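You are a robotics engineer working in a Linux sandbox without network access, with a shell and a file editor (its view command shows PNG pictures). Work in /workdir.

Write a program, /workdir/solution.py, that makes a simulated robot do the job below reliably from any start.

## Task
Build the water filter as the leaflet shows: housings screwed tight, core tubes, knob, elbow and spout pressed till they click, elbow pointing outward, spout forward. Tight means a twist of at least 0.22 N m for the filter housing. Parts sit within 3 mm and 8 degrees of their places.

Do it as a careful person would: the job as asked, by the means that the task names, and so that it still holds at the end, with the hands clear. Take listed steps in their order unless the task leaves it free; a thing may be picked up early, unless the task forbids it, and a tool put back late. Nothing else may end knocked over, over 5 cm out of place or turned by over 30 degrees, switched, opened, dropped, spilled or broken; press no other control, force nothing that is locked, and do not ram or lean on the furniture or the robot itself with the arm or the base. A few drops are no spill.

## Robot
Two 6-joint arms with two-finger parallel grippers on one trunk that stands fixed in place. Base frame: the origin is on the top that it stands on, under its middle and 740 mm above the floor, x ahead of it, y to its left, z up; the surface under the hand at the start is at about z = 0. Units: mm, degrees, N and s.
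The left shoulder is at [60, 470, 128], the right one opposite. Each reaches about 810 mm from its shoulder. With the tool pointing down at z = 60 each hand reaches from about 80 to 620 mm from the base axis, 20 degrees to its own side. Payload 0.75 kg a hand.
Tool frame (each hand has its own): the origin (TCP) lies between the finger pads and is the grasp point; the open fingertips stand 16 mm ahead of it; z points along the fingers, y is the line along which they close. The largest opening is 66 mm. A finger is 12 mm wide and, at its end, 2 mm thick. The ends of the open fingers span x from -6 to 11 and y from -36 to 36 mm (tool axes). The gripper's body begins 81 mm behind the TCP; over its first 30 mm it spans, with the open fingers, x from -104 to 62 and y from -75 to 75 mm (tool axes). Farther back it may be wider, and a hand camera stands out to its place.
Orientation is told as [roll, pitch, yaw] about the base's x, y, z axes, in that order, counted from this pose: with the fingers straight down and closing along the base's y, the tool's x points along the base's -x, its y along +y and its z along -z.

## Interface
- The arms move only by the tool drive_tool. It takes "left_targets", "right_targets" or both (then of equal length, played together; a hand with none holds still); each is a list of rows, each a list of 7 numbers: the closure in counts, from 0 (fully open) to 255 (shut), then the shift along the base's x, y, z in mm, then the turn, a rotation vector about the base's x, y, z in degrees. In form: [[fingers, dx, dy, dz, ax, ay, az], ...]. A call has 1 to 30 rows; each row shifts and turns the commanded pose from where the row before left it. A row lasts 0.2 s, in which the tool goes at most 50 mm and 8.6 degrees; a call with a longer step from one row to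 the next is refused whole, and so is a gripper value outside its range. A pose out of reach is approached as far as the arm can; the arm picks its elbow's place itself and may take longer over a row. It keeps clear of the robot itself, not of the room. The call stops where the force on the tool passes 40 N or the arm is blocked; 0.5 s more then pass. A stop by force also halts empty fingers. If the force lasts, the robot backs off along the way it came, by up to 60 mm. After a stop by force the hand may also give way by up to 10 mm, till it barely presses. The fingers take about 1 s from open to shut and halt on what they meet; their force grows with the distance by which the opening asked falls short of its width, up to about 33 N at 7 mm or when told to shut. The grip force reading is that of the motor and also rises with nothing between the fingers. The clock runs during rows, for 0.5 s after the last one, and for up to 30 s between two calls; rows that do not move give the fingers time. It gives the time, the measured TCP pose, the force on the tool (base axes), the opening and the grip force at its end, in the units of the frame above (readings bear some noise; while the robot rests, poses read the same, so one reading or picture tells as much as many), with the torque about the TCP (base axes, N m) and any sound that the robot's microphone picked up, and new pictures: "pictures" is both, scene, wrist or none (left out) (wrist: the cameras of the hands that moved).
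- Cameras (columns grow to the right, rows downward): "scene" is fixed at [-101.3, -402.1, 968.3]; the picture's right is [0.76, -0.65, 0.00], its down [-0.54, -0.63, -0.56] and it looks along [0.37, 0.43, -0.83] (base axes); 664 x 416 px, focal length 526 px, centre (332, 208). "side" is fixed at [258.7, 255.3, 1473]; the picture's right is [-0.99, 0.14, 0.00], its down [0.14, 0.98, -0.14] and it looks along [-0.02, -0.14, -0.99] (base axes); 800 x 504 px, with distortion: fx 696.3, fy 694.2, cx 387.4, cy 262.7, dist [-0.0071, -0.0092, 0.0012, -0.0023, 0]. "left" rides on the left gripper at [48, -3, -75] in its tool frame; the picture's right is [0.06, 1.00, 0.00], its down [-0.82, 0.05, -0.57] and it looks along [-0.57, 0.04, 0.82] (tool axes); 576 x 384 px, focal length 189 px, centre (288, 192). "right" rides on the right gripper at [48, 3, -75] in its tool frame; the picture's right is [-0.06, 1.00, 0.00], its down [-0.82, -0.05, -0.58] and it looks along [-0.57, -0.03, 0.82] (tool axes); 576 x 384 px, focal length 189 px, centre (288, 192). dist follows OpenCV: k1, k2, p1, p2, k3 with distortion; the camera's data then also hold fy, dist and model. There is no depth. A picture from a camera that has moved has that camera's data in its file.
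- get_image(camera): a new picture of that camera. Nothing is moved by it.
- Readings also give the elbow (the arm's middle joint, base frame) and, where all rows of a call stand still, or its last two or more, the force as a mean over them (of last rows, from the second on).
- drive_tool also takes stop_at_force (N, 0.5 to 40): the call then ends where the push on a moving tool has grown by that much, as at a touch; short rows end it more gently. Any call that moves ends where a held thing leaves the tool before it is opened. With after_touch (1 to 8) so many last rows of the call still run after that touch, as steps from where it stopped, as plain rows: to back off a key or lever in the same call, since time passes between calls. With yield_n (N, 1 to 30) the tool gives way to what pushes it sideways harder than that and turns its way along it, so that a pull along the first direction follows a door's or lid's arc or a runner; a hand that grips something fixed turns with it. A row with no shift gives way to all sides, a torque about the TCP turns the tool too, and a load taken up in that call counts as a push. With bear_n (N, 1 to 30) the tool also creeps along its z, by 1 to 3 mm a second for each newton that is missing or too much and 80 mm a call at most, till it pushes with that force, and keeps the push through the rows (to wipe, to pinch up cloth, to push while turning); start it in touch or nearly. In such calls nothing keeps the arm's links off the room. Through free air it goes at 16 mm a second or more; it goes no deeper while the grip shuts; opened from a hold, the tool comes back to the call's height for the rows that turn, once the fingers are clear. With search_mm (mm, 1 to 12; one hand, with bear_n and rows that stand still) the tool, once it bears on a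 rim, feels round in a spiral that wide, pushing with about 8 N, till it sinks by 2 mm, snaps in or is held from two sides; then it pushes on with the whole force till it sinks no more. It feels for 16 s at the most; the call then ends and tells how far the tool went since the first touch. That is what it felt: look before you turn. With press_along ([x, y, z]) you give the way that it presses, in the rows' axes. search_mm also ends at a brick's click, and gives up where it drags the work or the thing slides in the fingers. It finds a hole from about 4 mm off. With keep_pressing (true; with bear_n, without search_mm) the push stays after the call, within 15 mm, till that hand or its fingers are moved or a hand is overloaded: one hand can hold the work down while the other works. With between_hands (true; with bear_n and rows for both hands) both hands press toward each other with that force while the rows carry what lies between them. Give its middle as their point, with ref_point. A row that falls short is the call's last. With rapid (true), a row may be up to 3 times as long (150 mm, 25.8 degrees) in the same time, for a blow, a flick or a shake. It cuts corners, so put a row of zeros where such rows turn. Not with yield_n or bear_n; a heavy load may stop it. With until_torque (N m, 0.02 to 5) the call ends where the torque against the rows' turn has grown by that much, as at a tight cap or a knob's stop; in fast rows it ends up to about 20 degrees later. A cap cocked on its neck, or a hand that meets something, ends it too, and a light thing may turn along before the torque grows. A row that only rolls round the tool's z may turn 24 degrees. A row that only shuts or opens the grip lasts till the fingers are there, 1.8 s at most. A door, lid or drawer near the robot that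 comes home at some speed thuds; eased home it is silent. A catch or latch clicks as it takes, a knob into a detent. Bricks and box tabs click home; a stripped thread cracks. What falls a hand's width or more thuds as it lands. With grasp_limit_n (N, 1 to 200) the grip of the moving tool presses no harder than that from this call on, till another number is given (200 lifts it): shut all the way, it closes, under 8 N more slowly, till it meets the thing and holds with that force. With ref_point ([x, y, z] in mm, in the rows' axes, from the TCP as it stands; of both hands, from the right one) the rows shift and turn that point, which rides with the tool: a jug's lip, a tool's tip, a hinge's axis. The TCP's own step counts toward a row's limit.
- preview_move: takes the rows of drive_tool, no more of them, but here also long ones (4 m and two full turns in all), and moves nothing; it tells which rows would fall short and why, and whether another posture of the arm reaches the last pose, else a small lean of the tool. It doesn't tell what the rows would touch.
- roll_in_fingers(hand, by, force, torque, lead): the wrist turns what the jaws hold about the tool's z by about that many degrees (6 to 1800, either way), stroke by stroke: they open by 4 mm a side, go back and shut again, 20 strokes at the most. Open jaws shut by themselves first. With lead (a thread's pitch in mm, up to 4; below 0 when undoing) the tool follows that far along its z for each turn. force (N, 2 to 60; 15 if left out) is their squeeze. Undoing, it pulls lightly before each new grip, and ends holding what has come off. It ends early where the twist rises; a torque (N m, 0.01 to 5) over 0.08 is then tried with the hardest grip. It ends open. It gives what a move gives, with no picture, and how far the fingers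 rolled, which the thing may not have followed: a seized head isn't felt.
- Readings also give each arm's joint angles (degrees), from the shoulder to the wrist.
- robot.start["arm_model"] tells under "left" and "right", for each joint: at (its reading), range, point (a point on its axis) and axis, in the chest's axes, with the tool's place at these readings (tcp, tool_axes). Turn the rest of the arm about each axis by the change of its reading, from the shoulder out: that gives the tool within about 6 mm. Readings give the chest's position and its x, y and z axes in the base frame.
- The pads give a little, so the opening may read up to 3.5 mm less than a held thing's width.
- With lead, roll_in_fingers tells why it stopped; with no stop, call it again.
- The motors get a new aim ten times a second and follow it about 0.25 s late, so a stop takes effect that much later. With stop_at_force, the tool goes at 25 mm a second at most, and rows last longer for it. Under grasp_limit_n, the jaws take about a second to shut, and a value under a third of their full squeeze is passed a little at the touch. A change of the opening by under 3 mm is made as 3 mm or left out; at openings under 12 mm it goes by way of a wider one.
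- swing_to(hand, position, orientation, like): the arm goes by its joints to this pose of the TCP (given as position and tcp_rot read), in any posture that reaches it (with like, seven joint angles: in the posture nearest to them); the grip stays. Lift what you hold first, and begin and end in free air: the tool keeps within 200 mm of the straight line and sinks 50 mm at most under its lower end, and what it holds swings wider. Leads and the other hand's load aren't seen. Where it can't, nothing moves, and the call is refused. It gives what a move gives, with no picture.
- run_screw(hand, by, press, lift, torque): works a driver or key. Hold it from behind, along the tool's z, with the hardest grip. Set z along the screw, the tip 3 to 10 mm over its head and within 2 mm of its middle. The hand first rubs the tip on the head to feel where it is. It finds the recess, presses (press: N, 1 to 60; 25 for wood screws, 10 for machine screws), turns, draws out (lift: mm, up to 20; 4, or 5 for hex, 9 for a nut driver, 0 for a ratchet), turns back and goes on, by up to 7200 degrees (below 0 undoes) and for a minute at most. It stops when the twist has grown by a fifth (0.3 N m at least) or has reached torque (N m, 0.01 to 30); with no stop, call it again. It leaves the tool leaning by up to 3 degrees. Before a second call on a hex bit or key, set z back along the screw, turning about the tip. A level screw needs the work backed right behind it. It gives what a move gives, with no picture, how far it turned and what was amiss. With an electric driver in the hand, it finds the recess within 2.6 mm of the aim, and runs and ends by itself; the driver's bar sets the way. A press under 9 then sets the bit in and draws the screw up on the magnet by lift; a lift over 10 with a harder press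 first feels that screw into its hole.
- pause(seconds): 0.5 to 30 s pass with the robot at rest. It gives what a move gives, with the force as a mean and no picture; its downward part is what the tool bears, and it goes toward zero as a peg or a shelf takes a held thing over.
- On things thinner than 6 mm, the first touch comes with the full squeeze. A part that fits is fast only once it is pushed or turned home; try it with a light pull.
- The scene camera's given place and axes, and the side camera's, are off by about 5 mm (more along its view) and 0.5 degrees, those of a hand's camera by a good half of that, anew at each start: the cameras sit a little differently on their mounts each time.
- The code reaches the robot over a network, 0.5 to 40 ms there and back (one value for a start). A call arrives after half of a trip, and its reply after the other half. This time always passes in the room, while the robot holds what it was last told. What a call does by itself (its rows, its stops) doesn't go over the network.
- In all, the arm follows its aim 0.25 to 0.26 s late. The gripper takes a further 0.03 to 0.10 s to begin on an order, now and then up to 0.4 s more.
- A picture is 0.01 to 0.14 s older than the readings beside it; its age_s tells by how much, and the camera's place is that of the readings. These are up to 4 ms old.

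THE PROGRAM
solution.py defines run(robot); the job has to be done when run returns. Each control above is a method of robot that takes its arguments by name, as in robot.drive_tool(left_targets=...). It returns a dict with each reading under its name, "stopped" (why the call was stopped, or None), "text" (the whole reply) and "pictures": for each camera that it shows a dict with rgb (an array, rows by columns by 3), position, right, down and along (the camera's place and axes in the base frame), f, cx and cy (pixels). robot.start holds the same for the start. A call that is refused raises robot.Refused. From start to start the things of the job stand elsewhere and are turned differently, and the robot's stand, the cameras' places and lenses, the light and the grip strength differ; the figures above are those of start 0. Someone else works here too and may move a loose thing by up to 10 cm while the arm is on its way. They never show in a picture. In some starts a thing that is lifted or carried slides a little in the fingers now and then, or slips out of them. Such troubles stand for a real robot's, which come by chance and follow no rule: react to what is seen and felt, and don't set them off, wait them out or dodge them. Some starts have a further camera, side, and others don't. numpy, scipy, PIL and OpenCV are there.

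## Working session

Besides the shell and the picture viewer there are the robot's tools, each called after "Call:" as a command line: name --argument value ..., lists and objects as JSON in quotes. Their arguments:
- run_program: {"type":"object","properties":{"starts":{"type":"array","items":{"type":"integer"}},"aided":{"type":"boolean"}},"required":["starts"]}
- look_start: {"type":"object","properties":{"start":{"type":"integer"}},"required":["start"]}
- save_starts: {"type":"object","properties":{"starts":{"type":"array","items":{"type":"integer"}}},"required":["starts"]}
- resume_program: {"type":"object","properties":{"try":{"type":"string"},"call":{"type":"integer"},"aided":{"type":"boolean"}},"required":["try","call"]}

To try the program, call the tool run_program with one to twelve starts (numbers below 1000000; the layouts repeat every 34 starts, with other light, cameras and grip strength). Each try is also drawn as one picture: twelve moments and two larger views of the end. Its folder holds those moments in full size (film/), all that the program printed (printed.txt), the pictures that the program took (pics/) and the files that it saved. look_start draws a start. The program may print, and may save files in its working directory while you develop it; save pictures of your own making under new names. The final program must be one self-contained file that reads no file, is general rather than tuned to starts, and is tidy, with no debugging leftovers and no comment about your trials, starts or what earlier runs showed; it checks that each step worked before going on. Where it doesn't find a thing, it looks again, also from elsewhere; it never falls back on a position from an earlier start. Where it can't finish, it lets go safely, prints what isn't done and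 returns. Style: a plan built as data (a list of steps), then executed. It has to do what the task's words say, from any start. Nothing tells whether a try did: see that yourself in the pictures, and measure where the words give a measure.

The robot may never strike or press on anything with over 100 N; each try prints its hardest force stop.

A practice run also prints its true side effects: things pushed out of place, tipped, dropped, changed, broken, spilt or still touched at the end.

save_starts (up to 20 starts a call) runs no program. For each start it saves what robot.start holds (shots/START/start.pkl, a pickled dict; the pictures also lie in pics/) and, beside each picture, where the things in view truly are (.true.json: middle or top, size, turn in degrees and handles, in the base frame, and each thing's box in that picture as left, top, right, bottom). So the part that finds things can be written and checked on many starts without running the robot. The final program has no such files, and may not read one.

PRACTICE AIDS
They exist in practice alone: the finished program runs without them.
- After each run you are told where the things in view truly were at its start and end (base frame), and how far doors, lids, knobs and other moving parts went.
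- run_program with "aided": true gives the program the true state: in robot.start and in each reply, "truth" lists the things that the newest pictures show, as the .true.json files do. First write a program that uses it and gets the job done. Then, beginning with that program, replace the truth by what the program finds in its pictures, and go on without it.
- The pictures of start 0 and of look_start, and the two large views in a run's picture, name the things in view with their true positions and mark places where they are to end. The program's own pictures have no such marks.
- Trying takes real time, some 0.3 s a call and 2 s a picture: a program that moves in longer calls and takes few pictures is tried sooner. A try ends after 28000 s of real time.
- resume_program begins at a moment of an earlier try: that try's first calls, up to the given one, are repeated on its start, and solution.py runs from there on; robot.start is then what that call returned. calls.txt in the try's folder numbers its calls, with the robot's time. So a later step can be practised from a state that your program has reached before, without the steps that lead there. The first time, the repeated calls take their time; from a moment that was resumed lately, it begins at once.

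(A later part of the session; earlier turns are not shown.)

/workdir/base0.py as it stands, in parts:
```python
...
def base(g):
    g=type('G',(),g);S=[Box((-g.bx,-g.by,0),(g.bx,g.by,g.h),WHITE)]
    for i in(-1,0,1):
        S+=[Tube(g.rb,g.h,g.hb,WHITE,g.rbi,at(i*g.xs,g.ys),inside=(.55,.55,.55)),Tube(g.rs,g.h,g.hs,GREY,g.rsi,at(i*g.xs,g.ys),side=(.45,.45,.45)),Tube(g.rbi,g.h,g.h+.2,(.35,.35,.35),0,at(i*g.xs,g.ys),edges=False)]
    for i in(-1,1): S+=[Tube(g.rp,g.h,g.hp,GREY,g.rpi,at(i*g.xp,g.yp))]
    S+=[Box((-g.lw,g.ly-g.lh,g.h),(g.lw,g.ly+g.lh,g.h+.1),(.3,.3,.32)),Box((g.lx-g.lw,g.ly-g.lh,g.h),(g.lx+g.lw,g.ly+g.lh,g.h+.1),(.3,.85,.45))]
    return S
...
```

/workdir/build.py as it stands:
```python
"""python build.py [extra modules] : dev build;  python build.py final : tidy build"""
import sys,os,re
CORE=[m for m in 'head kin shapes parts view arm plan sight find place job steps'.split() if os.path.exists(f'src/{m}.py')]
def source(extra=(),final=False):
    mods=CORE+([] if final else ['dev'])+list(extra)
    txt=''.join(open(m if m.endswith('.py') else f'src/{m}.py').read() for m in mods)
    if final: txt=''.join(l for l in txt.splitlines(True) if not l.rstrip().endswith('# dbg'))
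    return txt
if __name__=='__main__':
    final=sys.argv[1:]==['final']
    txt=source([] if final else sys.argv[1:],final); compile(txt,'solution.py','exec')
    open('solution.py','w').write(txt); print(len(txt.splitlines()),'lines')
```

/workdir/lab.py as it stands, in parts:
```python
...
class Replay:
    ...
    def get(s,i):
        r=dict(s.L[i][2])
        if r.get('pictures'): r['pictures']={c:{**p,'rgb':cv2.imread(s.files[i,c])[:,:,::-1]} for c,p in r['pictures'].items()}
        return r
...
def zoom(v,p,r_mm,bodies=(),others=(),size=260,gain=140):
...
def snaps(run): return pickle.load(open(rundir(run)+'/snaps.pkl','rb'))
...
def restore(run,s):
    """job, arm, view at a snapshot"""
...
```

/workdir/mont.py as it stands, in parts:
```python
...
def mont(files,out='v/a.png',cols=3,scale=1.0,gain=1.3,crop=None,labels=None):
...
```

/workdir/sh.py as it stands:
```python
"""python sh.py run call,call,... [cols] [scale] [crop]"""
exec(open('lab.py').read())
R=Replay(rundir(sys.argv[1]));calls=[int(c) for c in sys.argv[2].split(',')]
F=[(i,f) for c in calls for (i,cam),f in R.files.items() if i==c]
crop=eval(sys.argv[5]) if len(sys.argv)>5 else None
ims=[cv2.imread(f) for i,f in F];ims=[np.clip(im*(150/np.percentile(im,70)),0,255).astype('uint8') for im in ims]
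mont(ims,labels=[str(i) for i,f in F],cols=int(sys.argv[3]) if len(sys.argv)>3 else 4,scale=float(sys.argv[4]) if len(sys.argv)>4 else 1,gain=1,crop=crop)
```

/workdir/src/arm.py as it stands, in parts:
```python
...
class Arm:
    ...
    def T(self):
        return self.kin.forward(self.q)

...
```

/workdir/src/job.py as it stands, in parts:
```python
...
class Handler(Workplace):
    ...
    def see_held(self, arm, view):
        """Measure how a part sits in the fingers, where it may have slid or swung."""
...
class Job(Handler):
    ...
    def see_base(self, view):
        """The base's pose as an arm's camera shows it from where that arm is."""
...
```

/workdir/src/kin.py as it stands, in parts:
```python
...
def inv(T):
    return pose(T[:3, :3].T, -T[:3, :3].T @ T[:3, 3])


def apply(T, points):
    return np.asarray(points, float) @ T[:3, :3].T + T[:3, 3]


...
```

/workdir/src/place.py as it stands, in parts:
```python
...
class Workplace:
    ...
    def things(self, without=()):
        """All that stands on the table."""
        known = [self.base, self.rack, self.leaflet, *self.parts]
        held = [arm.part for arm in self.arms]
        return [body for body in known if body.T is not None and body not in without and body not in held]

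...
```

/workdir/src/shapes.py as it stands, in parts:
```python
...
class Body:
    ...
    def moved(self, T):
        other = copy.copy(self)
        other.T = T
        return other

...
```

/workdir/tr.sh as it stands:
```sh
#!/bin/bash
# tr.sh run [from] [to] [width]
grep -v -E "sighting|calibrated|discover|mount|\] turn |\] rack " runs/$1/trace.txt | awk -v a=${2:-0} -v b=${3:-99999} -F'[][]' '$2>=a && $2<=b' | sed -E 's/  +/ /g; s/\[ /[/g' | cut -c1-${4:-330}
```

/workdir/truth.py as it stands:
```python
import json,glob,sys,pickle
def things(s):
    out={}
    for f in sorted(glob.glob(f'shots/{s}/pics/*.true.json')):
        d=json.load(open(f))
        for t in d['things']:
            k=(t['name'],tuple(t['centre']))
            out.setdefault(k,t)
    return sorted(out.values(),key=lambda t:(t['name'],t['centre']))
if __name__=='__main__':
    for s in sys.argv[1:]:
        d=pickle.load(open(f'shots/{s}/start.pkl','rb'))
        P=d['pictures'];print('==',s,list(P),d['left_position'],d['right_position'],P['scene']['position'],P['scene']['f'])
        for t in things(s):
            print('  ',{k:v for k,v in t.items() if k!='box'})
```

```bash
cd /workdir && cat src/place.py
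```

```text
# ---------------------------------------------------------------- the work place

BASE_LOOKS = [(0, 40, 210, 0), (50, 90, 180, 15), (90, 10, 210, -10), (0, -20, 230, -15),
              (-50, 100, 180, 20), (-90, 10, 210, -10), (0, 160, 180, 30)]
TABLE_LOOKS = [((300, 430), -80, 0, 240, -8), ((400, 290), -50, 20, 230, 0), ((130, 220), 0, 0, 230, -8), ((420, 130), 30, 20, 230, 0)]
SEARCH_ORDER = ("ring", "tube", "housing", "green cartridge", "black cartridge", "white cartridge",
                "disc", "valve", "strainer", "knob", "elbow", "spout")
NEAR_LOOKS = [(0, 50, 190, 0), (70, 70, 170, 5), (-70, 70, 170, 5), (0, -40, 200, -15), (0, 140, 160, 15)]
OUTER_LOOK = ((300, 600), 60, 20, 230, 0)


class Failure(Exception):
    """A step did not work out."""


class Workplace:
    """What is known of the table and of the cameras that look at it."""

    def __init__(self, robot):
        self.robot = robot
        self.arms = [Arm(robot, hand) for hand in HANDS]
        self.fixtures = robot_fixtures(self.arms)
        self.base, self.rack = Body("base", base_solids()), Body("rack", rack_solids())
        self.leaflet = Body("leaflet", leaflet_solids())
        self.parts, self.surroundings = [], []
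        self.white, self.chance = {}, np.random.default_rng(0)

    def things(self, without=()):
        """All that stands on the table."""
        known = [self.base, self.rack, self.leaflet, *self.parts]
        held = [arm.part for arm in self.arms]
        return [body for body in known if body.T is not None and body not in without and body not in held]

    def standing(self, without=()):
        """All that a hand has to keep clear of, but for the other arm."""
        return self.things(without) + self.fixtures + self.surroundings

    def obstacles(self, arm):
        return self.standing() + [other.body() for other in self.arms if other is not arm]

    def parking(self, arm):
        return hand_pose((290, arm.kin.shoulder[1] + 30 * arm.side, 290))

    def busy(self):
        """The arms that are not parked."""
        return [arm for arm in self.arms if arm.part or np.linalg.norm(arm.T[:3, 3] - self.parking(arm)[:3, 3]) > 40]

    def park(self, arms):
        for arm in self.busy():
            if arm in arms:
                arm.follow(route(arm, self.parking(arm), self.obstacles(arm)))

    def nearest_arm(self, point):
        """The arm that gets most easily to a point."""
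        return min(self.arms, key=lambda arm: abs(np.linalg.norm(point[:2] - arm.kin.shoulder[:2]) - 330))

    def go(self, arm, goal, picture=False):
        """Move an arm through free air, with the other one out of its way."""
        self.park([other for other in self.arms if other is not arm])
        arm.follow(route(arm, goal, self.obstacles(arm)), picture)

    def view(self, camera, reply):
        """A picture with its true camera pose. The robot is blanked out, unless a held part may be in front of it."""
        arm = next((arm for arm in self.arms if arm.hand == camera), None)
        view = View(reply["pictures"][camera], arm and arm.T @ arm.mount, self.white.get(camera, (100, 100, 100)))
        if not (arm and arm.part):
            hide_bodies(view, self.fixtures + [other.body() for other in self.arms if other is not arm])
        if arm:
            hide_fingers(view, arm.T, arm.width)
            view.arm, view.readings = arm, arm.q - arm.offset
        return view

    def look_at(self, arm, point, bearing, back, height, tilt):
        """A hand camera's view of a point, from a bearing that is counted from the way the arm reaches there."""
        shoulder = arm.kin.shoulder[:2]
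        facing = (turn(EZ, heading(point - shoulder) + bearing * arm.side) @ EX)[:2]
        place = np.clip(point - back * facing, (120, -600), (450, 600))
        for radius in sorted(range(200, 520, 20), key=lambda r: abs(r - np.linalg.norm(place - shoulder))):
            p = shoulder + radius * unit(place - shoulder)
            goal = hand_pose((*p, height), heading(place + 120 * facing - p), tilt)
            q = arm.kin.inverse(goal)
            if (arm.allows(q) and q[2] > 35 and self_clearance(arm, goal[None], q[None])[0] > 15
                    and clearances(self.fixtures, goal[None], hand_spheres(FULL_OPENING), arm).min() > 20):
                self.go(arm, goal, picture=True)
                return [self.view(arm.hand, arm.reply)]
        return []

    def fixed_views(self):
        views = []
        for camera in ("scene", "side"):
            if camera in self.robot.start["pictures"]:
                view = self.view(camera, self.robot.get_image(camera=camera))
                view.balance(table_colour([view]))
                views.append(view)
        return views

    def survey(self):
        for arm in self.arms:
            arm.swing(self.parking(arm))
        fixed = self.fixed_views()
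        likeness, self.base.T = candidates(Overhead(fixed, step=5), self.base.moved(np.eye(4)), range(0, 360, 5), 1)[0]
        trace("base", likeness, self.base.T[:3, 3], heading(self.base.T[:3, 0]))  # dbg
        views, of_base = list(fixed), []
        for arm in self.arms:
            own = []
            for point, *look in [OUTER_LOOK] * int(arm.side > 0) + TABLE_LOOKS:
                own += self.look_at(arm, np.array(point) * (1, arm.side), *look)
            for look in BASE_LOOKS:
                of_base += self.look_at(arm, self.base.T[:2, 3], *look)
            own += [view for view in of_base if view.arm is arm]
            self.white[arm.hand] = table_colour(own)
            for view in own:
                view.balance(self.white[arm.hand])
            arm.mount = fit_mount(own, arm.mount, arm.width)
            views += own
        sightings = []
        for view in of_base:
            arm = view.arm
            view.T = arm.kin.forward(view.readings + arm.offset) @ arm.mount
            T, agreed, count = locate(view, self.base, [], 30 if sum(s[0] is arm for s in sightings) < 3 else 12)
            trace("sighting", arm.hand, int(agreed), count, difference(T, self.base.T))  # dbg
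            if count > 100 and agreed > 0.62 * count:
                sightings.append((arm, view.readings, inv(view.T) @ T))
                self.base.T = calibrate(self.arms, self.base, sightings)
        for view in views[len(fixed):]:
            view.T = view.arm.kin.forward(view.readings + view.arm.offset) @ view.arm.mount
        for view in fixed:
            T = fit([view], self.base, [], (5, 5, 8, 0.5, 0.5, 0.5), widths=(7, 5, 3, 2, 1.5),
                    place=lambda x: view.T @ inv(nudged(view.T, x)) @ self.base.T)[0]
            view.T = self.base.T @ inv(T) @ view.T
        return views

    def find_furniture(self, views):
        """Find the rack and the leaflet."""
        overhead = Overhead(views, step=5)
        overhead.explain([self.base])
        guesses = candidates(overhead, self.rack.moved(np.eye(4)), range(0, 180, 5), 2)
        tried = [examine(views, self.rack.moved(T @ spun(half)), [self.base], (8, 8, 0.5, 0.2, 0.2, 3), (7, 4, 2.5, 2))
                 for _, T in guesses for half in (0, 180)]
        score, self.rack.T = max(tried, key=lambda found: found[0])
        guess = self.leaflet.moved(at(545, 80))
        poses = spread(guess.T, range(-90, 91, 6), range(-300, 301, 8), range(-10, 11, 5))
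        guess.T = sweep(views[:2] + nearest_views(views[2:], guess, 3), guess, [], poses)
        self.leaflet.T = examine(views, guess, [], (8, 8, 0.5, 0.2, 0.5, 3))[1]
        trace("rack", score, self.rack.T[:3, 3], heading(self.rack.T[:3, 0]), "leaflet", self.leaflet.T[:3, 3])  # dbg

    def move(self, body, T):
        """Note a new pose of the base or the rack, and of the parts that it bears."""
        for part in self.parts:
            borne = body.solids[0].gap(apply(inv(body.T), [(*apply(part.T, part.centre)[:2], 4)]))[0] < 0
            if part.seat is not None and body is self.base:
                part.T = T @ part.seat
            elif borne and part in self.things():
                part.T = T @ inv(body.T) @ part.T
        body.T = T

    def find_again(self, arm, body):
        """Look for the base or the rack round the place where it stood."""
        views = [view for look in BASE_LOOKS[:3] for view in self.look_at(arm, body.T[:2, 3], *look[:2], 240, look[3])]
        shifts = np.arange(-112, 113, 4.0)
        guess = sweep(views[:2], body, [], spread(body.T, shifts, shifts, np.arange(-30, 31, 2.0)))
        score, T = examine(views, body.moved(guess), [], (5, 5, 0.5, 0.2, 0.2, 3), (7, 4, 2.5, 2))
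        trace("again", body.name, score, difference(T, body.T))  # dbg
        if score > 0.35:
            self.move(body, at(*T[:2, 3]) @ spun(heading(T[:3, 0])))

    def level(self, point):
        """Height of the top that lies under a point."""
        for body, top in ((self.base, BASE_TOP), (self.rack, RACK_TOP)):
            if body.solids[0].gap(apply(inv(body.T), [(point[0], point[1], top - 3)]))[0] < 0:
                return top
        return 0.0

    def racked(self, kind):
        """Where the rack holds parts of a kind."""
        if kind.name == "spout":
            return [self.rack.T @ at(*RACK_PEG, RACK_TOP) @ spun(yaw) for yaw in range(0, 360, 20)]
        return [self.rack.T @ at(*place) for place in {"ring": RACK_RINGS, "tube": RACK_TUBES}.get(kind.name, [])]

    def resting(self, overhead, kind, rest, count):
        """Where parts of a kind seem to rest in some way, each with its likeness."""
        turns = [0] if kind.round and abs(rest[2, 2]) > 0.9 else ALL_TURNS
        part = Part(kind, rest)
        return [(likeness, at(0, 0, self.level(apply(T, part.centre))) @ T)
                for likeness, T in candidates(overhead, part, turns, count) if likeness > 0.25]

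    def weigh(self, views, kind, likeness, guess):
        """How well some views bear out a guessed part, and its refined pose."""
        if is_shiny(kind.solids[0]):
            score, T = examine(views, Part(kind, guess), self.things(), (6, 6, 4, 5, 5, 8))
            return score + 0.8 * np.clip(likeness - 0.55, -0.1, 0.15), T
        tried = [examine(views, Part(kind, guess), self.things())]
        if not kind.round and 0.18 < tried[0][0] < 0.6:
            tried += [examine(views, Part(kind, guess @ spun(yaw)), self.things()) for yaw in range(30, 360, 30)]
        return max(tried, key=lambda option: option[0])

    def leaning(self, views, kind, flat):
        """The same for a part that may lean on something, from its pose as if it did not."""
        part, tried = Part(kind, flat), []
        for way, lean in itertools.product(TURNS[::3, :3, 0], (15, 35)):
            guess = nudged(flat, np.r_[0, 0, 0, lean * way], part.centre)
            guess = at(0, 0, lowest(part, flat) - lowest(part, guess)) @ guess
            tried.append(examine(views, part.moved(guess), self.things(), (5, 5, 3, 8, 8, 6), (6, 4, 2.5, 2)))
        score, T = max(tried, key=lambda option: option[0])
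        trace("leaning", score, T[:3, 2:].T.ravel())  # dbg
        return score - 0.1, T

    def best_apart(self, kind, tried, least):
        """The best of some scored poses, as parts that are not in each other's way or in that of known ones."""
        found = []
        for score, T in sorted(tried, key=lambda option: -option[0]):
            part = Part(kind, T)
            rivals = [other for other in self.parts if other in self.things()] + [other for _, other in found]
            if score > least and not any(overlap(part, rival) for rival in rivals):
                found.append((score, part))
        return found

    def discover(self, overhead, kind, wanted, least=0.38, fallen=False):
        """Add up to so many parts of a kind, from those that the views show and that are not yet known."""
        tried = []

        def sure():
            return len(self.best_apart(kind, tried, 0.62)) >= wanted

        for rest in [None] + kind.rests:
            guesses = [(0.55, T) for T in self.racked(kind)] if rest is None else self.resting(overhead, kind, rest, wanted + 8)
            for likeness, guess in guesses:
                if not sure():
                    score, T = self.weigh(overhead.views, kind, likeness, guess)
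                    remote = min(np.linalg.norm(apply(T, Part(kind).centre) - arm.kin.shoulder) for arm in self.arms) > 640
                    tried.append((score * (1.35 if rest is None and kind.round else 0.6 if remote else 1), T))
            if sure():
                break
        for score, part in self.best_apart(kind, tried, 0.15)[:2] if fallen else ():
            tried += [self.leaning(overhead.views, kind, part.T)] if score < 0.72 else []
        found = self.best_apart(kind, tried, least)
        trace("discover", kind.name, [(round(float(a), 2), *apply(p.T, p.centre).round().astype(int).tolist()) for a, p in found[:5]], np.sort([a for a, _ in tried])[::-1][:8])  # dbg
        parts = [part for _, part in found[:wanted]]
        self.parts += parts
        overhead.explain(parts)
        return parts

    def find_parts(self, views, needed):
        overhead = Overhead(views)
        overhead.explain(self.things() + self.fixtures)
        self.surroundings = [Surroundings(overhead), Body("leaflet's back", [leaflet_back()], self.leaflet.T)]
        overhead.explain_surroundings()
        for name in SEARCH_ORDER:
            if name in needed:
                self.discover(overhead, KINDS[name], needed.count(name))

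    def see_turn(self, part):
        """The pose of the standing spout, with the turn that its bend shows from above; None if that does not show."""
        stem, bend = (Body(part.name, solids, part.T) for solids in (part.solids[:2], part.solids[2:]))
        point, views = part.T[:2, 3], []
        for bearing in (0, 70, -70):
            views += self.look_at(self.nearest_arm(point), point, bearing, -24, part.T[2, 3] + 205, 0)
            keep("turn", self, self.nearest_arm(point), part=self.parts.index(part))  # dbg
            tried = [examine(views, bend.moved(part.T @ spun(yaw)), self.things([part]) + [stem], (2, 2, 0.5, 0.2, 0.2, 6))
                     for yaw in range(0, 360, 10)]
            score, T = max(tried, key=lambda option: option[0])
            rival = max(other for other, U in tried if angle(U[:3, 0], T[:3, 0]) > 15)
            trace("see_turn", score, rival, wrap(heading(T[:3, 0]) - heading(part.T[:3, 0])), difference(T, part.T, bend.centre)[:3])  # dbg
            if score > max(0.42, rival + 0.14):
                return at(*part.T[:3, 3]) @ spun(heading(T[:3, 0]))
        return None

    def search_near(self, kind, point):
        """Look for a part within about a hand's length of a point."""
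        views = []
        for look in NEAR_LOOKS:
            views += self.look_at(self.nearest_arm(point), point[:2], *look)
            if len(views) > 1:
                overhead = Overhead(views, (point[:2] - 200, point[:2] + 200))
                overhead.explain(self.things() + self.fixtures)
                for part in self.discover(overhead, kind, 1, 0.55 if len(views) < 4 else 0.42, fallen=True):
                    return part
        return None

    def search_table(self, kind):
        """Look for a part all over the table."""
        views = []
        for arm in self.arms:
            for point, *look in [OUTER_LOOK] * int(arm.side > 0) + TABLE_LOOKS:
                views += self.look_at(arm, np.array(point) * (1, arm.side) + self.chance.uniform(-40, 40, 2), *look)
            views += self.look_at(arm, self.base.T[:2, 3], *BASE_LOOKS[0])
        self.park(self.arms)
        overhead = Overhead(self.fixed_views() + views)
        overhead.explain(self.things() + self.fixtures)
        overhead.explain_surroundings()
        guesses = self.discover(overhead, kind, 3, 0.2)
        self.parts = [part for part in self.parts if part not in guesses]
        return next(filter(None, (self.search_near(kind, apply(guess.T, guess.centre)) for guess in guesses)), None)
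```

```bash
cd /workdir && ./tr.sh 019_start3 850 910 190 | grep -v -E "resync|settle|sink|opened" | head -30; ./tr.sh 019_start3 796 812 150 | grep -E "settle|sink|rubbed"; python sh.py 019_start3 703,714,715,738,796,812,814,818,833 3 0.72
```

```text
[850] leaning 0.55 [-0.52 0.23 0.82 555.19 29.57 1.76]
[850] leaning 0.40 [-0.05 -1. -0.07 617.11 -215.49 16.67]
[851] leaning 0.40 [-0.05 -1. -0.07 617.11 -215.49 16.67]
[851] leaning 0.39 [-0.54 0.19 0.82 528.16 19.55 12.39]
[852] leaning 0.50 [0.75 0.66 -0.03 442.06 -92.44 17.29]
[852] leaning 0.40 [-0.05 -1. -0.06 621.62 -218.87 11.5 ]
[870] leaning 0.58 [-0.14 0.98 0.13 624.15 -355.84 0.19]
[870] leaning 0.41 [0.04 0.99 -0.12 607.63 -514.9 20.64]
[871] leaning 0.58 [-0.14 0.98 0.13 624.15 -355.84 0.19]
[871] leaning 0.39 [-0. -1. -0.05 608.57 -303.01 18.58]
[872] leaning 0.62 [-0.1 0.99 0.09 620.86 -357.13 2.79]
[872] leaning 0.54 [-0.41 -0.05 0.91 542.06 -89.79 0.46]
[872] TROUBLE spout there is no way to bring the spout to its place
[893] leaning 0.58 [-0.12 0.97 0.23 619.86 -355.88 -2.48]
[893] leaning 0.29 [0.29 -0.24 0.93 624.43 -254.07 4.63]
[894] leaning 0.44 [-0.11 -0.99 0.04 615.23 -290.61 14.52]
[894] leaning 0.52 [-0.08 -0.63 0.77 458.43 -5.11 8.64]
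[895] leaning 0.44 [-0.11 -0.99 0.04 615.23 -290.61 14.52]
[895] leaning 0.52 [-0.08 -0.63 0.77 458.43 -5.11 8.64]
[896] leaning 0.44 [-0.04 1. -0.01 622.61 -353.43 5.26]
[896] leaning 0.25 [0.13 0.22 0.97 642.15 -281.69 -7.63]
[898] leaning 0.57 [-0.14 0.98 0.14 625.26 -355.52 -1.42]
[898] leaning 0.30 [0.09 -0.26 0.96 638.82 -245.09 2.45]
[899] leaning 0.57 [-0.14 0.98 0.14 625.26 -355.52 -1.42]
[899] leaning 0.40 [-0.09 -1. 0.02 616.4 -296.13 11.82]
[900] leaning 0.40 [-0.09 -1. 0.02 616.4 -296.13 11.82]
[900] leaning 0.47 [-0.6 0.03 0.8 562.34 -85.19 13.37]
[901] leaning 0.56 [-0.15 0.97 0.17 625.94 -354.88 -3.52]
[901] leaning 0.40 [-0.09 -1. 0.02 616.4 -296.13 11.82]
[901] TROUBLE spout there is no way to bring the spout to its place
[797] settle 0 [0.2 0.54 0.87 0.06 0.07 0.18]
[798] sink [-0.35 -0.15 7.83 -0.09 0.11 -0.36] [-8.3, -11.4, 13.6]
[799] sink [-0.35 -0.02 7.73 0. 0.07 -0.36] [-6.8, -12.9, 16.0]
[800] rubbed 2.50 [-0.05 1.82 58.03 0.04 -0.37 0.04]
[801] sink [-0.05 1.79 6.03 -0.05 -0.33 -0.06] [-5.7, -3.7, 5.6]
[802] sink [-0.01 1.7 5.91 0. -0.18 0.16] [-6.4, -4.7, 10.3]
[804] rubbed 4.50 [-1.93 0.67 53.95 -0.31 0.38 0.37]
[805] sink [-1.31 1.05 1.77 -0.43 0.09 0.23] [-2.5, -2.1, 8.4]
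[806] sink [-1.37 1.18 1.79 -0.36 -0.03 0.17] [-0.3, -1.8, 11.4]
```

View /workdir/v/a.png

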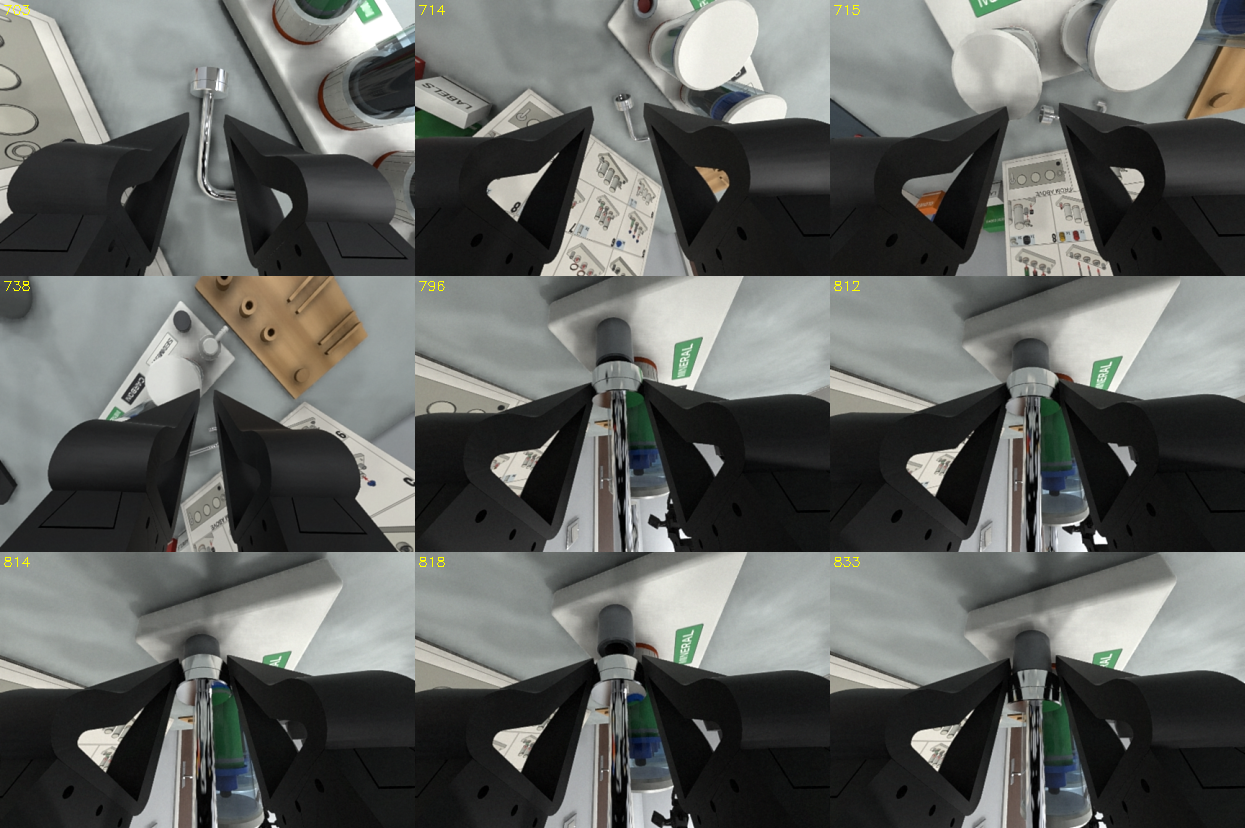

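```bash
cd /workdir && for r in 018_start7 018_start13 019_start0 019_start23 019_start9 019_start18 019_start33 019_start1 019_start5 019_start8 019_start11; do echo "=== $r"; awk '/STEP spout/{f=1} f{print}' runs/$r/trace.txt | grep -E "choose|pressed|enter|uncl|TROUBLE|tamped|rubbed|FITTED" | sed -E 's/  +/ /g; s/\[ /[/g' | head -22 | cut -c1-130; done
```

```text
=== 018_start7
[603] choose spout left 18.60 40 90 18 [206.03 657.38 19.17] [-0.97 -0.18 -0.14 261.85 -56.02 19.17]
[607] choose spout left 18.58 40 90 18 [194.76 661.55 19.17] [-0.97 -0.2 -0.14 246.3 -54.73 19.17]
[620] choose spout left 14.13 55 60 18 [246.2 -53.02 19.17] [0. 0. 1. 135. 135. 0.]
[624] TROUBLE spout stopped in row 6 (left hand): the held thing left the tool; the commanded pose is now the measured one
[631] choose spout right 14.26 55 60 18 [244.97 -41.18 16.26] [0. 0. 1. 285. -75. 0.]
[648] choose spout right 2.54 11 30 21 [287.89 -76.15 0. ] None
[659] enter spout [0.41 -0.98 51.69 0.18 0.14 0.29]
[660] pressed 6 [0.44 -0.63 49.68 -0.02 0.06 -0.46] [9.7, 14.3, 16.0] 
[661] pressed 6 [1.14 -0.78 49.07 -0.14 -0.54 0.04] [-5.2, -3.4, 10.0] heard: snap
[664] FITTED spout 0.78 [0.17 0.71 -0.94 -0.39 -0.12 6.28] [0.78 0.68]
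=== 018_start13
[729] choose spout left 19.52 55 75 18 [469.8 122.55 20.46] [0. 0. 1. 390. -120. 0.]
[741] TROUBLE spout the spout sits badly in the fingers
[753] choose spout left 18.69 55 75 18 [345.72 45.23 18.5 ] [0. 0. 1. 435. -90. 0.]
[774] choose spout right 3.09 11 30 21 [436.42 -85.32 0. ] None
[785] enter spout [-0. 0. 51.16 -0.56 0.16 0.74]
[786] pressed 6 [0.14 -0.33 48.26 -0.08 -0.06 0.95] [7.9, 9.4, 21.7] heard: snap
[789] FITTED spout 0.73 [1.15 1.46 0.78 -0.05 -0.26 -4.43] [0.73 0.7 ]
=== 019_start0
[783] choose spout left 14.36 40 60 18 [380.14 219.25 23.29] [0. 0. 1. 165. 105. 0.]
[797] choose spout right 2.36 11 30 21 [166.46 103.9 0. ] None
[813] rubbed 2.50 [1. -0.42 51.03 0.29 -0.19 0.84]
[813] enter spout [1. -0.42 51.03 0.29 -0.19 0.84]
[814] pressed 6 [1.19 -0.9 49.07 0.1 -0.43 0.16] [9.8, 8.3, 16.5] heard: snap
[817] FITTED spout 0.78 [0.01 0.51 -2.15 -0.29 0.39 3.06] [0.78 0.51]
=== 019_start23
[809] choose spout left 14.15 40 60 18 [361.57 423.21 23.08] [0. 0. 1. 330. -90. 0.]
[828] choose spout left 2.10 11 30 20 [330.61 -90.78 0. ] None
[838] TROUBLE spout the base was not where it had been
[845] TROUBLE spout the base was not where it had been
[852] TROUBLE spout the base was not where it had been
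[866] choose spout left 2.13 11 30 18 [289.14 -94.5 0. ] None
[878] enter spout [-0.23 0.9 52.43 0.09 0.3 0.26]
[879] pressed 6 [-0.12 1.99 50.71 0.38 -0.23 -0.41] [-0.4, 1.8, 10.6] 
[880] pressed 6 [-0.56 1.19 50.74 -0.13 0.14 -0.02] [1.4, 3.5, 17.5] 
[881] pressed 10 [-0.03 1.96 49.24 0.15 -0.35 0.09] [5.5, -10.3, 20.0] heard: snap
[884] FITTED spout 0.62 [3.34 0.36 2.43 0.48 -1.47 -1.07] [0.61 0.62]
=== 019_start9
[752] choose spout left 15.37 55 60 18 [573.97 449.02 21.86] [0. 0. 1. 210. -180. 0.]
[769] choose spout right 3.46 11 30 21 [213.05 -183.1 0. ] None
[783] enter spout [0.53 -0.53 51.72 -0.37 -0.16 0.15]
[784] pressed 6 [0.98 -0.68 49.44 -0.29 -0.43 0.02] [2.5, 0.9, 15.8] heard: snap
[787] FITTED spout 0.79 [0.32 0.32 -1.86 -0.49 0.36 0.76] [0.79 0.65]
=== 019_start18
[719] choose spout right 15.65 55 60 19 [614.03 -253.74 14.02] [0. 0. 1. 480. -210. 0.]
[745] choose spout left 13.93 70 60 18 [525.61 325.8 16.53] [0. 0. 1. 180. 120. 0.]
[763] choose spout right 2.22 11 30 21 [177.16 117.94 0. ] None
[781] enter spout [-1.17 2.07 53.08 0.25 -0.26 -0.36]
[782] pressed 6 [-1.36 1.94 52.99 0.16 -0.13 0.05] [-0.4, 3.7, 12.4] 
[783] pressed 10 [-1.23 1.77 52.73 -0.03 -0.38 0.2 ] [-9.5, -3.1, 18.3] 
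[784] pressed 14 [-0.14 0.06 48. -0.41 -0.72 0.77] [4.9, 11.6, 24.7] 
[785] pressed 14 [0.32 -0.18 46.96 -0.52 -0.91 0.72] [2.7, 7.7, 25.3] 
[786] unclicked [-0.52 0.86 51.24 -18.74 -18.82 0.81]
[786] TROUBLE spout the spout does not go on straight
[796] rubbed 2.50 [0.66 -1. 51.09 -0.03 0.58 0.16]
[796] enter spout [0.66 -1. 51.09 -0.03 0.58 0.16]
[797] pressed 6 [0.91 -1.58 48.66 -0.21 0.03 0.23] [2.5, 0.1, 15.8] 
[798] pressed 6 [0.92 -1.47 48.56 -0.18 -0.02 0.24] [-1.5, -3.0, 17.3] 
[799] pressed 10 [1.63 -1.59 45.24 -0.92 -0.77 0.2 ] [4.3, 4.4, 18.8] heard: snap
[802] FITTED spout 0.76 [1.66 1.62 2.06 2.34 -1.32 -4.3 ] [0.76 0.72]
=== 019_start33
[877] choose spout left 19.24 40 90 18 [414.66 166.26 23.04] [0.19 -0.98 -0.11 100.45 187.12 15.04]
[878] choose spout left 19.05 40 90 18 [424.99 164.44 23.04] [0.29 -0.95 -0.11 91.92 182.98 23.04]
[879] choose spout left 21.45 40 90 18 [432.18 166.24 23.04] [0.3 -0.95 -0.11 91.46 182.73 23.04]
[895] choose spout left 13.62 70 60 18 [89.67 181.33 23.04] [0. 0. 1. 195. 135. 0.]
[908] choose spout right 2.18 11 30 21 [194.05 135.63 0. ] None
[922] enter spout [-0.42 -0.19 52.76 -0.17 0.17 0.49]
[923] pressed 6 [-0.19 -0.47 48.48 -0.38 -0.22 0.33] [6.1, 7.1, 10.7] 
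[924] pressed 6 [-0.23 -0.1 47.89 -0.19 -0.28 0.51] [5.4, 7.5, 14.5] 
[925] pressed 10 [-0.13 0.76 46.45 -0.25 -0.53 0.27] [5.9, 10.5, 17.2] heard: snap
[928] FITTED spout 0.84 [0.26 0.44 -1.66 -0.24 0.31 2.85] [0.84 0.55]
=== 019_start1
[629] choose spout left 20.02 40 75 18 [615.83 406.06 20.06] [0.18 -0.97 -0.18 101.54 186.9 20.06]
[642] choose spout left 13.91 40 60 18 [103.74 186.88 22.93] [0. 0. 1. 135. 180. 0.]
[656] choose spout right 2.14 11 30 21 [134.8 181.12 0. ] None
[672] enter spout [1. -1.23 51.44 -0.23 -0.47 -0.15]
[673] pressed 6 [0.91 -1.44 50.47 0.06 -0.3 -0.12] [9.6, 8.4, 16.2] 
[674] pressed 10 [1.47 -0.72 49.44 0.05 -0.65 -0.11] [12.0, 12.0, 23.3] heard: snap
[677] FITTED spout 0.68 [0.38 1.29 -1.07 -0.42 0.55 -0.17] [0.68 0.58]
=== 019_start5
[669] choose spout left 14.20 70 60 18 [174.51 375.83 20.73] [0. 0. 1. 180. 165. 0.]
[671] choose spout left 16.47 70 60 18 [186.81 376.99 20.73] [0. 0. 1. 180. 165. 0.]
[686] choose spout right 2.18 11 30 21 [177.09 164.83 0. ] None
[698] enter spout [0.64 -0.24 51.5 -0. 0.05 0.77]
[699] pressed 6 [1.02 -0.67 49.12 -0.31 -0.07 0.27] [12.0, 7.7, 20.2] heard: snap
[702] FITTED spout 0.80 [0.5 0.34 -0.86 -0.35 0.55 0.36] [0.8 0.61]
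=== 019_start8
[669] choose spout left 14.79 70 60 18 [403.39 533.82 21.85] [0. 0. 1. 315. -120. 0.]
[685] choose spout right 5.38 33 30 19 [319.59 -122.6 0. ] None
[698] enter spout [0.27 -0.02 52.5 -0.2 0.25 0.78]
[699] pressed 6 [0.62 0.4 47.6 -0.53 -0.17 0.56] [4.7, 6.2, 12.7] 
[700] pressed 6 [1.17 0.7 47.54 -0.21 -0.72 0.19] [6.4, 10.5, 16.3] 
[701] pressed 10 [0.43 0.37 46.74 -0.27 -0.83 0.63] [7.1, 15.2, 15.9] heard: snap
[704] FITTED spout 0.79 [2.28 0.29 1.87 -0.48 0.77 -6.59] [0.79 0.78]
=== 019_start11
[704] TROUBLE spout there is no way to bring the spout to its place
[726] choose spout right 7.02 85 -10 0 [534.02 -7.75 4.62] None
[736] TROUBLE spout the fingers missed the spout
[739] TROUBLE spout there is no way to bring the spout to its place
[760] choose spout left 16.68 40 60 18 [444.78 173.19 25.3 ] [0. 0. 1. 165. 120. 0.]
[776] choose spout right 2.44 11 30 21 [164.84 123.5 0. ] None
[792] enter spout [0.48 0.02 51.91 0.14 0.05 0.24]
[793] pressed 6 [0.64 -0.57 49.26 -0.07 -0.44 0.04] [2.0, 1.9, 12.9] heard: snap
[796] FITTED spout 0.81 [0.06 0.26 -2.08 -0.23 0.57 2.29] [0.81 0.59]
```

```bash
cd /workdir && cat > t44.py <<'E'
"""held part + base overlay: plain and with edges, after see_held/see_base"""
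exec(open('lab.py').read())
ims=[];lab=[];r=float(os.environ.get('R',40));z=float(os.environ.get('Z',0))
for a in sys.argv[1:]:
    run,c=a.split('/');
    for s in snaps(run):
        if s['n']==int(c) and s['tag']=='held':
            j,arm,v=restore(run,s);p=arm.part;j.see_held(arm,v);b=p.moved(arm.T@arm.carried);B=j.base.moved(j.see_base(v))
            ims+=[zoom(v,apply(b.T,(0,0,z)),r,[],j.things(),size=300,gain=170),zoom(v,apply(b.T,(0,0,z)),r,[b,B],j.things([j.base]),size=300,gain=170)];lab+=[a[4:],str(apply(inv(B.T),b.T[:3,3]).round(1))];break
mont(ims,labels=lab,cols=4,scale=1,gain=1)
E
grep -E "held spout" runs/019_start11/trace.txt runs/019_start9/trace.txt runs/019_start18/trace.txt | cut -c1-60; python t44.py 019_start3/796 019_start3/812 019_start3/814 019_start3/818 019_start3/833 019_start18/786
```

```text
runs/019_start11/trace.txt:[766] held spout 8.70  0.50 [ 1.7
runs/019_start11/trace.txt:[768] held spout 8.70  0.46 [ 0.0
runs/019_start11/trace.txt:[782] held spout 33.80  0.49 [ 0.
runs/019_start11/trace.txt:[784] held spout 33.40  0.68 [ 1.
runs/019_start9/trace.txt:[756] held spout 8.60  0.58 [ 0.03
runs/019_start9/trace.txt:[758] held spout 8.60  0.57 [-0.02
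runs/019_start9/trace.txt:[775] held spout 33.60  0.61 [-0.9
runs/019_start9/trace.txt:[776] held spout 33.60  0.77 [ 0.2
runs/019_start18/trace.txt:[754] held spout 8.70  0.41 [-0.9
runs/019_start18/trace.txt:[756] held spout 8.70 SLID 0.38 [
runs/019_start18/trace.txt:[770] held spout 33.80  0.54 [ 0.
runs/019_start18/trace.txt:[771] held spout 33.70  0.70 [ 0.
runs/019_start18/trace.txt:[786] held spout 33.00 SLID 0.20 
runs/019_start18/trace.txt:[790] held spout 33.00 SLID 0.35 
```

View /workdir/v/a.png

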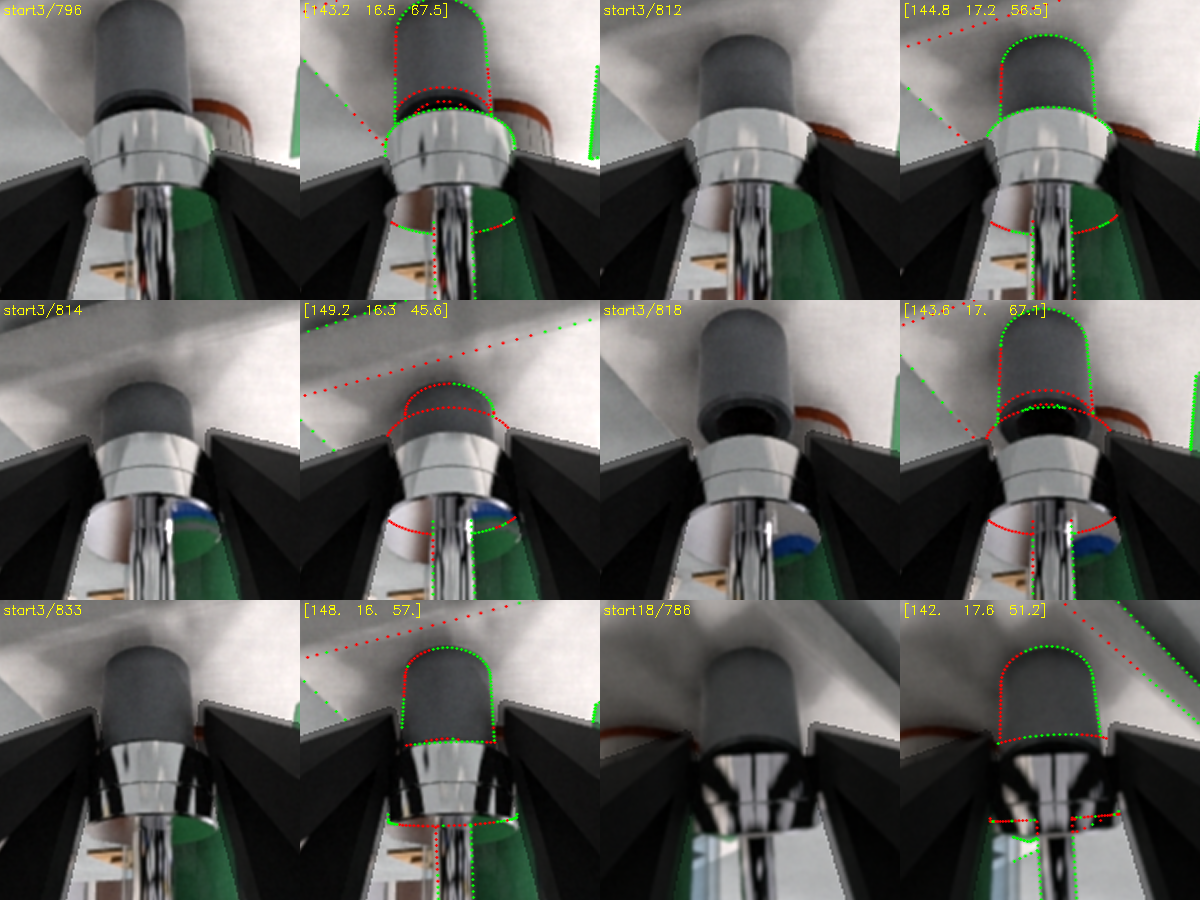

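```bash
cd /workdir && grep -h "discover spout" runs/019_*/trace.txt | head -0; for s in 0 23 27 9 18 33 3 1 4 5 8 11; do echo "$s $(grep -m1 'discover spout' runs/019_start$s/trace.txt | cut -c1-220)"; done; awk '/STEP spout/{f=1} f{print}' runs/019_start4/trace.txt | grep -v -E "resync|settle|sink|opened|leaning" | sed -E 's/  +/ /g; s/\[ /[/g' | cut -c1-200 | head -50
```

```text
0 [28] discover spout [(0.67, 436, 289, 15)] [0.67 0.23 0.21 0.2  0.19 0.18 0.18 0.17]
23 [28] discover spout [(0.52, 432, 370, 9)] [0.52 0.37 0.26 0.23 0.22 0.21 0.21 0.2 ]
27 [28] discover spout [(0.47, 582, 327, 10), (0.39, 628, -257, 84)] [0.47 0.39 0.32 0.29 0.24 0.23 0.18 0.17]
9 [28] discover spout [(0.65, 500, 401, 9)] [0.65 0.19 0.18 0.18 0.18 0.17 0.15 0.14]
18 [28] discover spout [] [0.36 0.31 0.29 0.27 0.25 0.23 0.23 0.23]
33 [28] discover spout [(0.43, 498, 199, 16)] [0.43 0.27 0.27 0.25 0.23 0.22 0.22 0.21]
3 [28] discover spout [(0.66, 447, 17, 7)] [0.66 0.24 0.24 0.22 0.18 0.17 0.16 0.15]
1 [28] discover spout [(0.49, 534, 373, 7)] [0.49 0.34 0.31 0.26 0.23 0.23 0.23 0.22]
4 [28] discover spout [(0.4, 556, 388, 2)] [0.4  0.31 0.3  0.28 0.24 0.24 0.23 0.21]
5 [28] discover spout [(0.41, 143, 293, 9)] [0.41 0.31 0.31 0.27 0.27 0.26 0.26 0.24]
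8 [28] discover spout [(0.7, 333, 588, 8)] [0.7  0.15 0.15 0.15 0.14 0.13 0.12 0.12]
11 [28] discover spout [(0.42, 446, 254, 4)] [0.42 0.32 0.26 0.25 0.24 0.23 0.22 0.22]
[693] STEP spout
[694] TROUBLE spout there is no way to bring the spout to its place
[712] discover spout [(0.35, 457, 68, 86), (0.34, 562, 388, -2), (0.31, 447, -16, 86), (0.28, 455, -152, 86), (0.26, 458, 177, 92)] [0.35 0.34 0.31 0.28 0.27 0.26 0.24 0.24]
[714] discover spout [] [0.34 0.28 0.26 0.26 0.24 0.23 0.19 0.19]
[715] discover spout [] [0.24 0.24 0.18 0.18 0.16 0.13 0.12 0.12]
[716] discover spout [] [0.3 0.26 0.24 0.2 0.19 0.19 0.15 0.15]
[717] discover spout [] [0.26 0.24 0.22 0.21 0.19 0.17 0.16 0.13]
[719] discover spout [(0.59, 564, 395, 6)] [0.59 0.52 0.46 0.35 0.33 0.33 0.3 0.21]
[719] choose spout left 17.71 55 75 19 [477.52 375.3 20.87] [0. 0. 1. 135. 150. 0.]
[720] TOLD stopped in row 12 (left hand): the force on the tool passed its limit at 40 N (the readings are from after the stop); the commanded pose is now the measured one
[720] TROUBLE spout stopped in row 12 (left hand): the force on the tool passed its limit at 40 N (the readings are from after the stop); the commanded pose is now the measured one
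[723] choose spout left 21.71 55 75 19 [477.52 375.3 20.87] [0. 0. 1. 135. 150. 0.]
[724] TOLD stopped in row 4 (left hand): the force on the tool passed its limit at 40 N (the readings are from after the stop); the commanded pose is now the measured one
[724] TROUBLE spout stopped in row 4 (left hand): the force on the tool passed its limit at 40 N (the readings are from after the stop); the commanded pose is now the measured one
[727] choose spout left 22.14 45 -90 7 [477.52 375.3 20.87] [0.85 0.51 -0.14 220.24 420.05 20.87]
[727] route 255 22 143 1
[729] confirm spout 0.73 [1.18 -0.27 1.63 -2.05 0. -0.08] [0.73 0.73] leans
[730] confirm spout 0.73 [0.25 0.27 2.06 -1.91 -1.05 0.14] [0.73 0.69] leans
[732] gripped 8.70 32.90 [-0.33 0. 0.32 -0.12 -0.31 -0.51]
[733] held spout 8.70 0.48 [-0.21 0.2 -0.21 0. -0.06 0.01] 0.44 [-0.13 -0.18 3.17 0.03 6.97 0.54]
[734] held spout 8.70 0.56 [0.03 -0.12 -0.54 0. 0.59 0.09] 0.56 [-0.73 -0.13 -0.53 0. 1.48 0.31]
[745] stood [1.93 -1.07 -3.47 -0.2 0.11 0.53]
[748] confirm spout 0.76 [-0.04 -0.58 1.07 -2.11 -1.06 1.15] [0.76 0.65] leans
[748] choose spout left 14.00 55 60 19 [223.2 417.59 21.9 ] [0. 0. 1. 135. 150. 0.]
[749] confirm spout 0.79 [-1.27 -0.55 -0.02 1.52 -0.95 0.14] [0.79 0.79] leans
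[750] confirm spout 0.78 [0.93 0.77 -0.06 -2.09 0.25 0.3 ] [0.78 0.78] leans
[752] gripped 8.70 33.40 [0.43 -0.96 -0.05 -0.39 0.55 -0.12]
[753] held spout 8.70 0.59 [-0.17 -0.28 -0.08 -0.15 0.74 0.26] 0.58 [-0.36 -0.35 -0.16 -0.19 1.24 0.32]
[755] held spout 8.70 0.59 [0.01 0.09 -0.12 0.14 0.25 -0.26] 0.60 [-0.12 0.11 -0.24 0.16 0.59 -0.3 ]
[758] stood [-0.18 0.28 1.17 -0.19 -0.08 -0.18]
[761] confirm spout 0.57 [-3.55 -0.55 -0.52 0.1 0.02 0. ] [0.57 0.54] 
[762] see_turn 0.47 0.35 5.50 [0.55 -1.56 -0.01]
[763] see_turn 0.46 0.34 3.79 [0.49 -1.38 -0.03]
[764] see_turn 0.40 0.31 4.46 [0.28 -0.11 0.04]
[766] discover spout [] [0.42 0.28 0.24 0.24 0.23 0.22 0.22 0.2 ]
[767] discover spout [] [0.42 0.28 0.28 0.25 0.24 0.23 0.22 0.22]
[768] discover spout [] [0.36 0.28 0.24 0.22 0.22 0.21 0.2 0.2 ]
[769] discover spout [(0.55, 407, 244, 95)] [0.55 0.5 0.49 0.34 0.32 0.28 0.24 0.24]
[770] see_turn 0.32 0.23 108.33 [41.24 -15.82 2.93]
[771] see_turn 0.22 0.18 111.02 [40.83 -14.84 2.92]
[772] see_turn 0.23 0.22 152.41 [50.15 -2.55 1.04]
[774] discover spout [] [0.46 0.46 0.4 0.28 0.27 0.24 0.24 0.23]
[775] discover spout [] [0.37 0.35 0.24 0.23 0.23 0.21 0.2 0.2 ]
[776] discover spout [(0.44, 457, 208, 86)] [0.44 0.29 0.21 0.21 0.2 0.19 0.18 0.17]
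[776] choose spout left 10.11 70 45 12 [481.4 187.39 2.13] [0. 0. 1. 420. -15. 0.]
[777] confirm spout 0.27 [-1.58 -12.25 0.06 1.03 0.79 7.59] [0.27 0.2 0.17] leans
[779] discover spout [] [0.28 0.27 0.27 0.24 0.23 0.23 0.23 0.19]
[780] discover spout [] [0.25 0.21 0.16 0.16 0.16 0.16 0.16 0.15]
[781] discover spout [] [0.24 0.23 0.2 0.19 0.14 0.14 0.13 0.13]
[782] discover spout [] [0.26 0.24 0.24 0.2 0.19 0.14 0.14 0.14]
```

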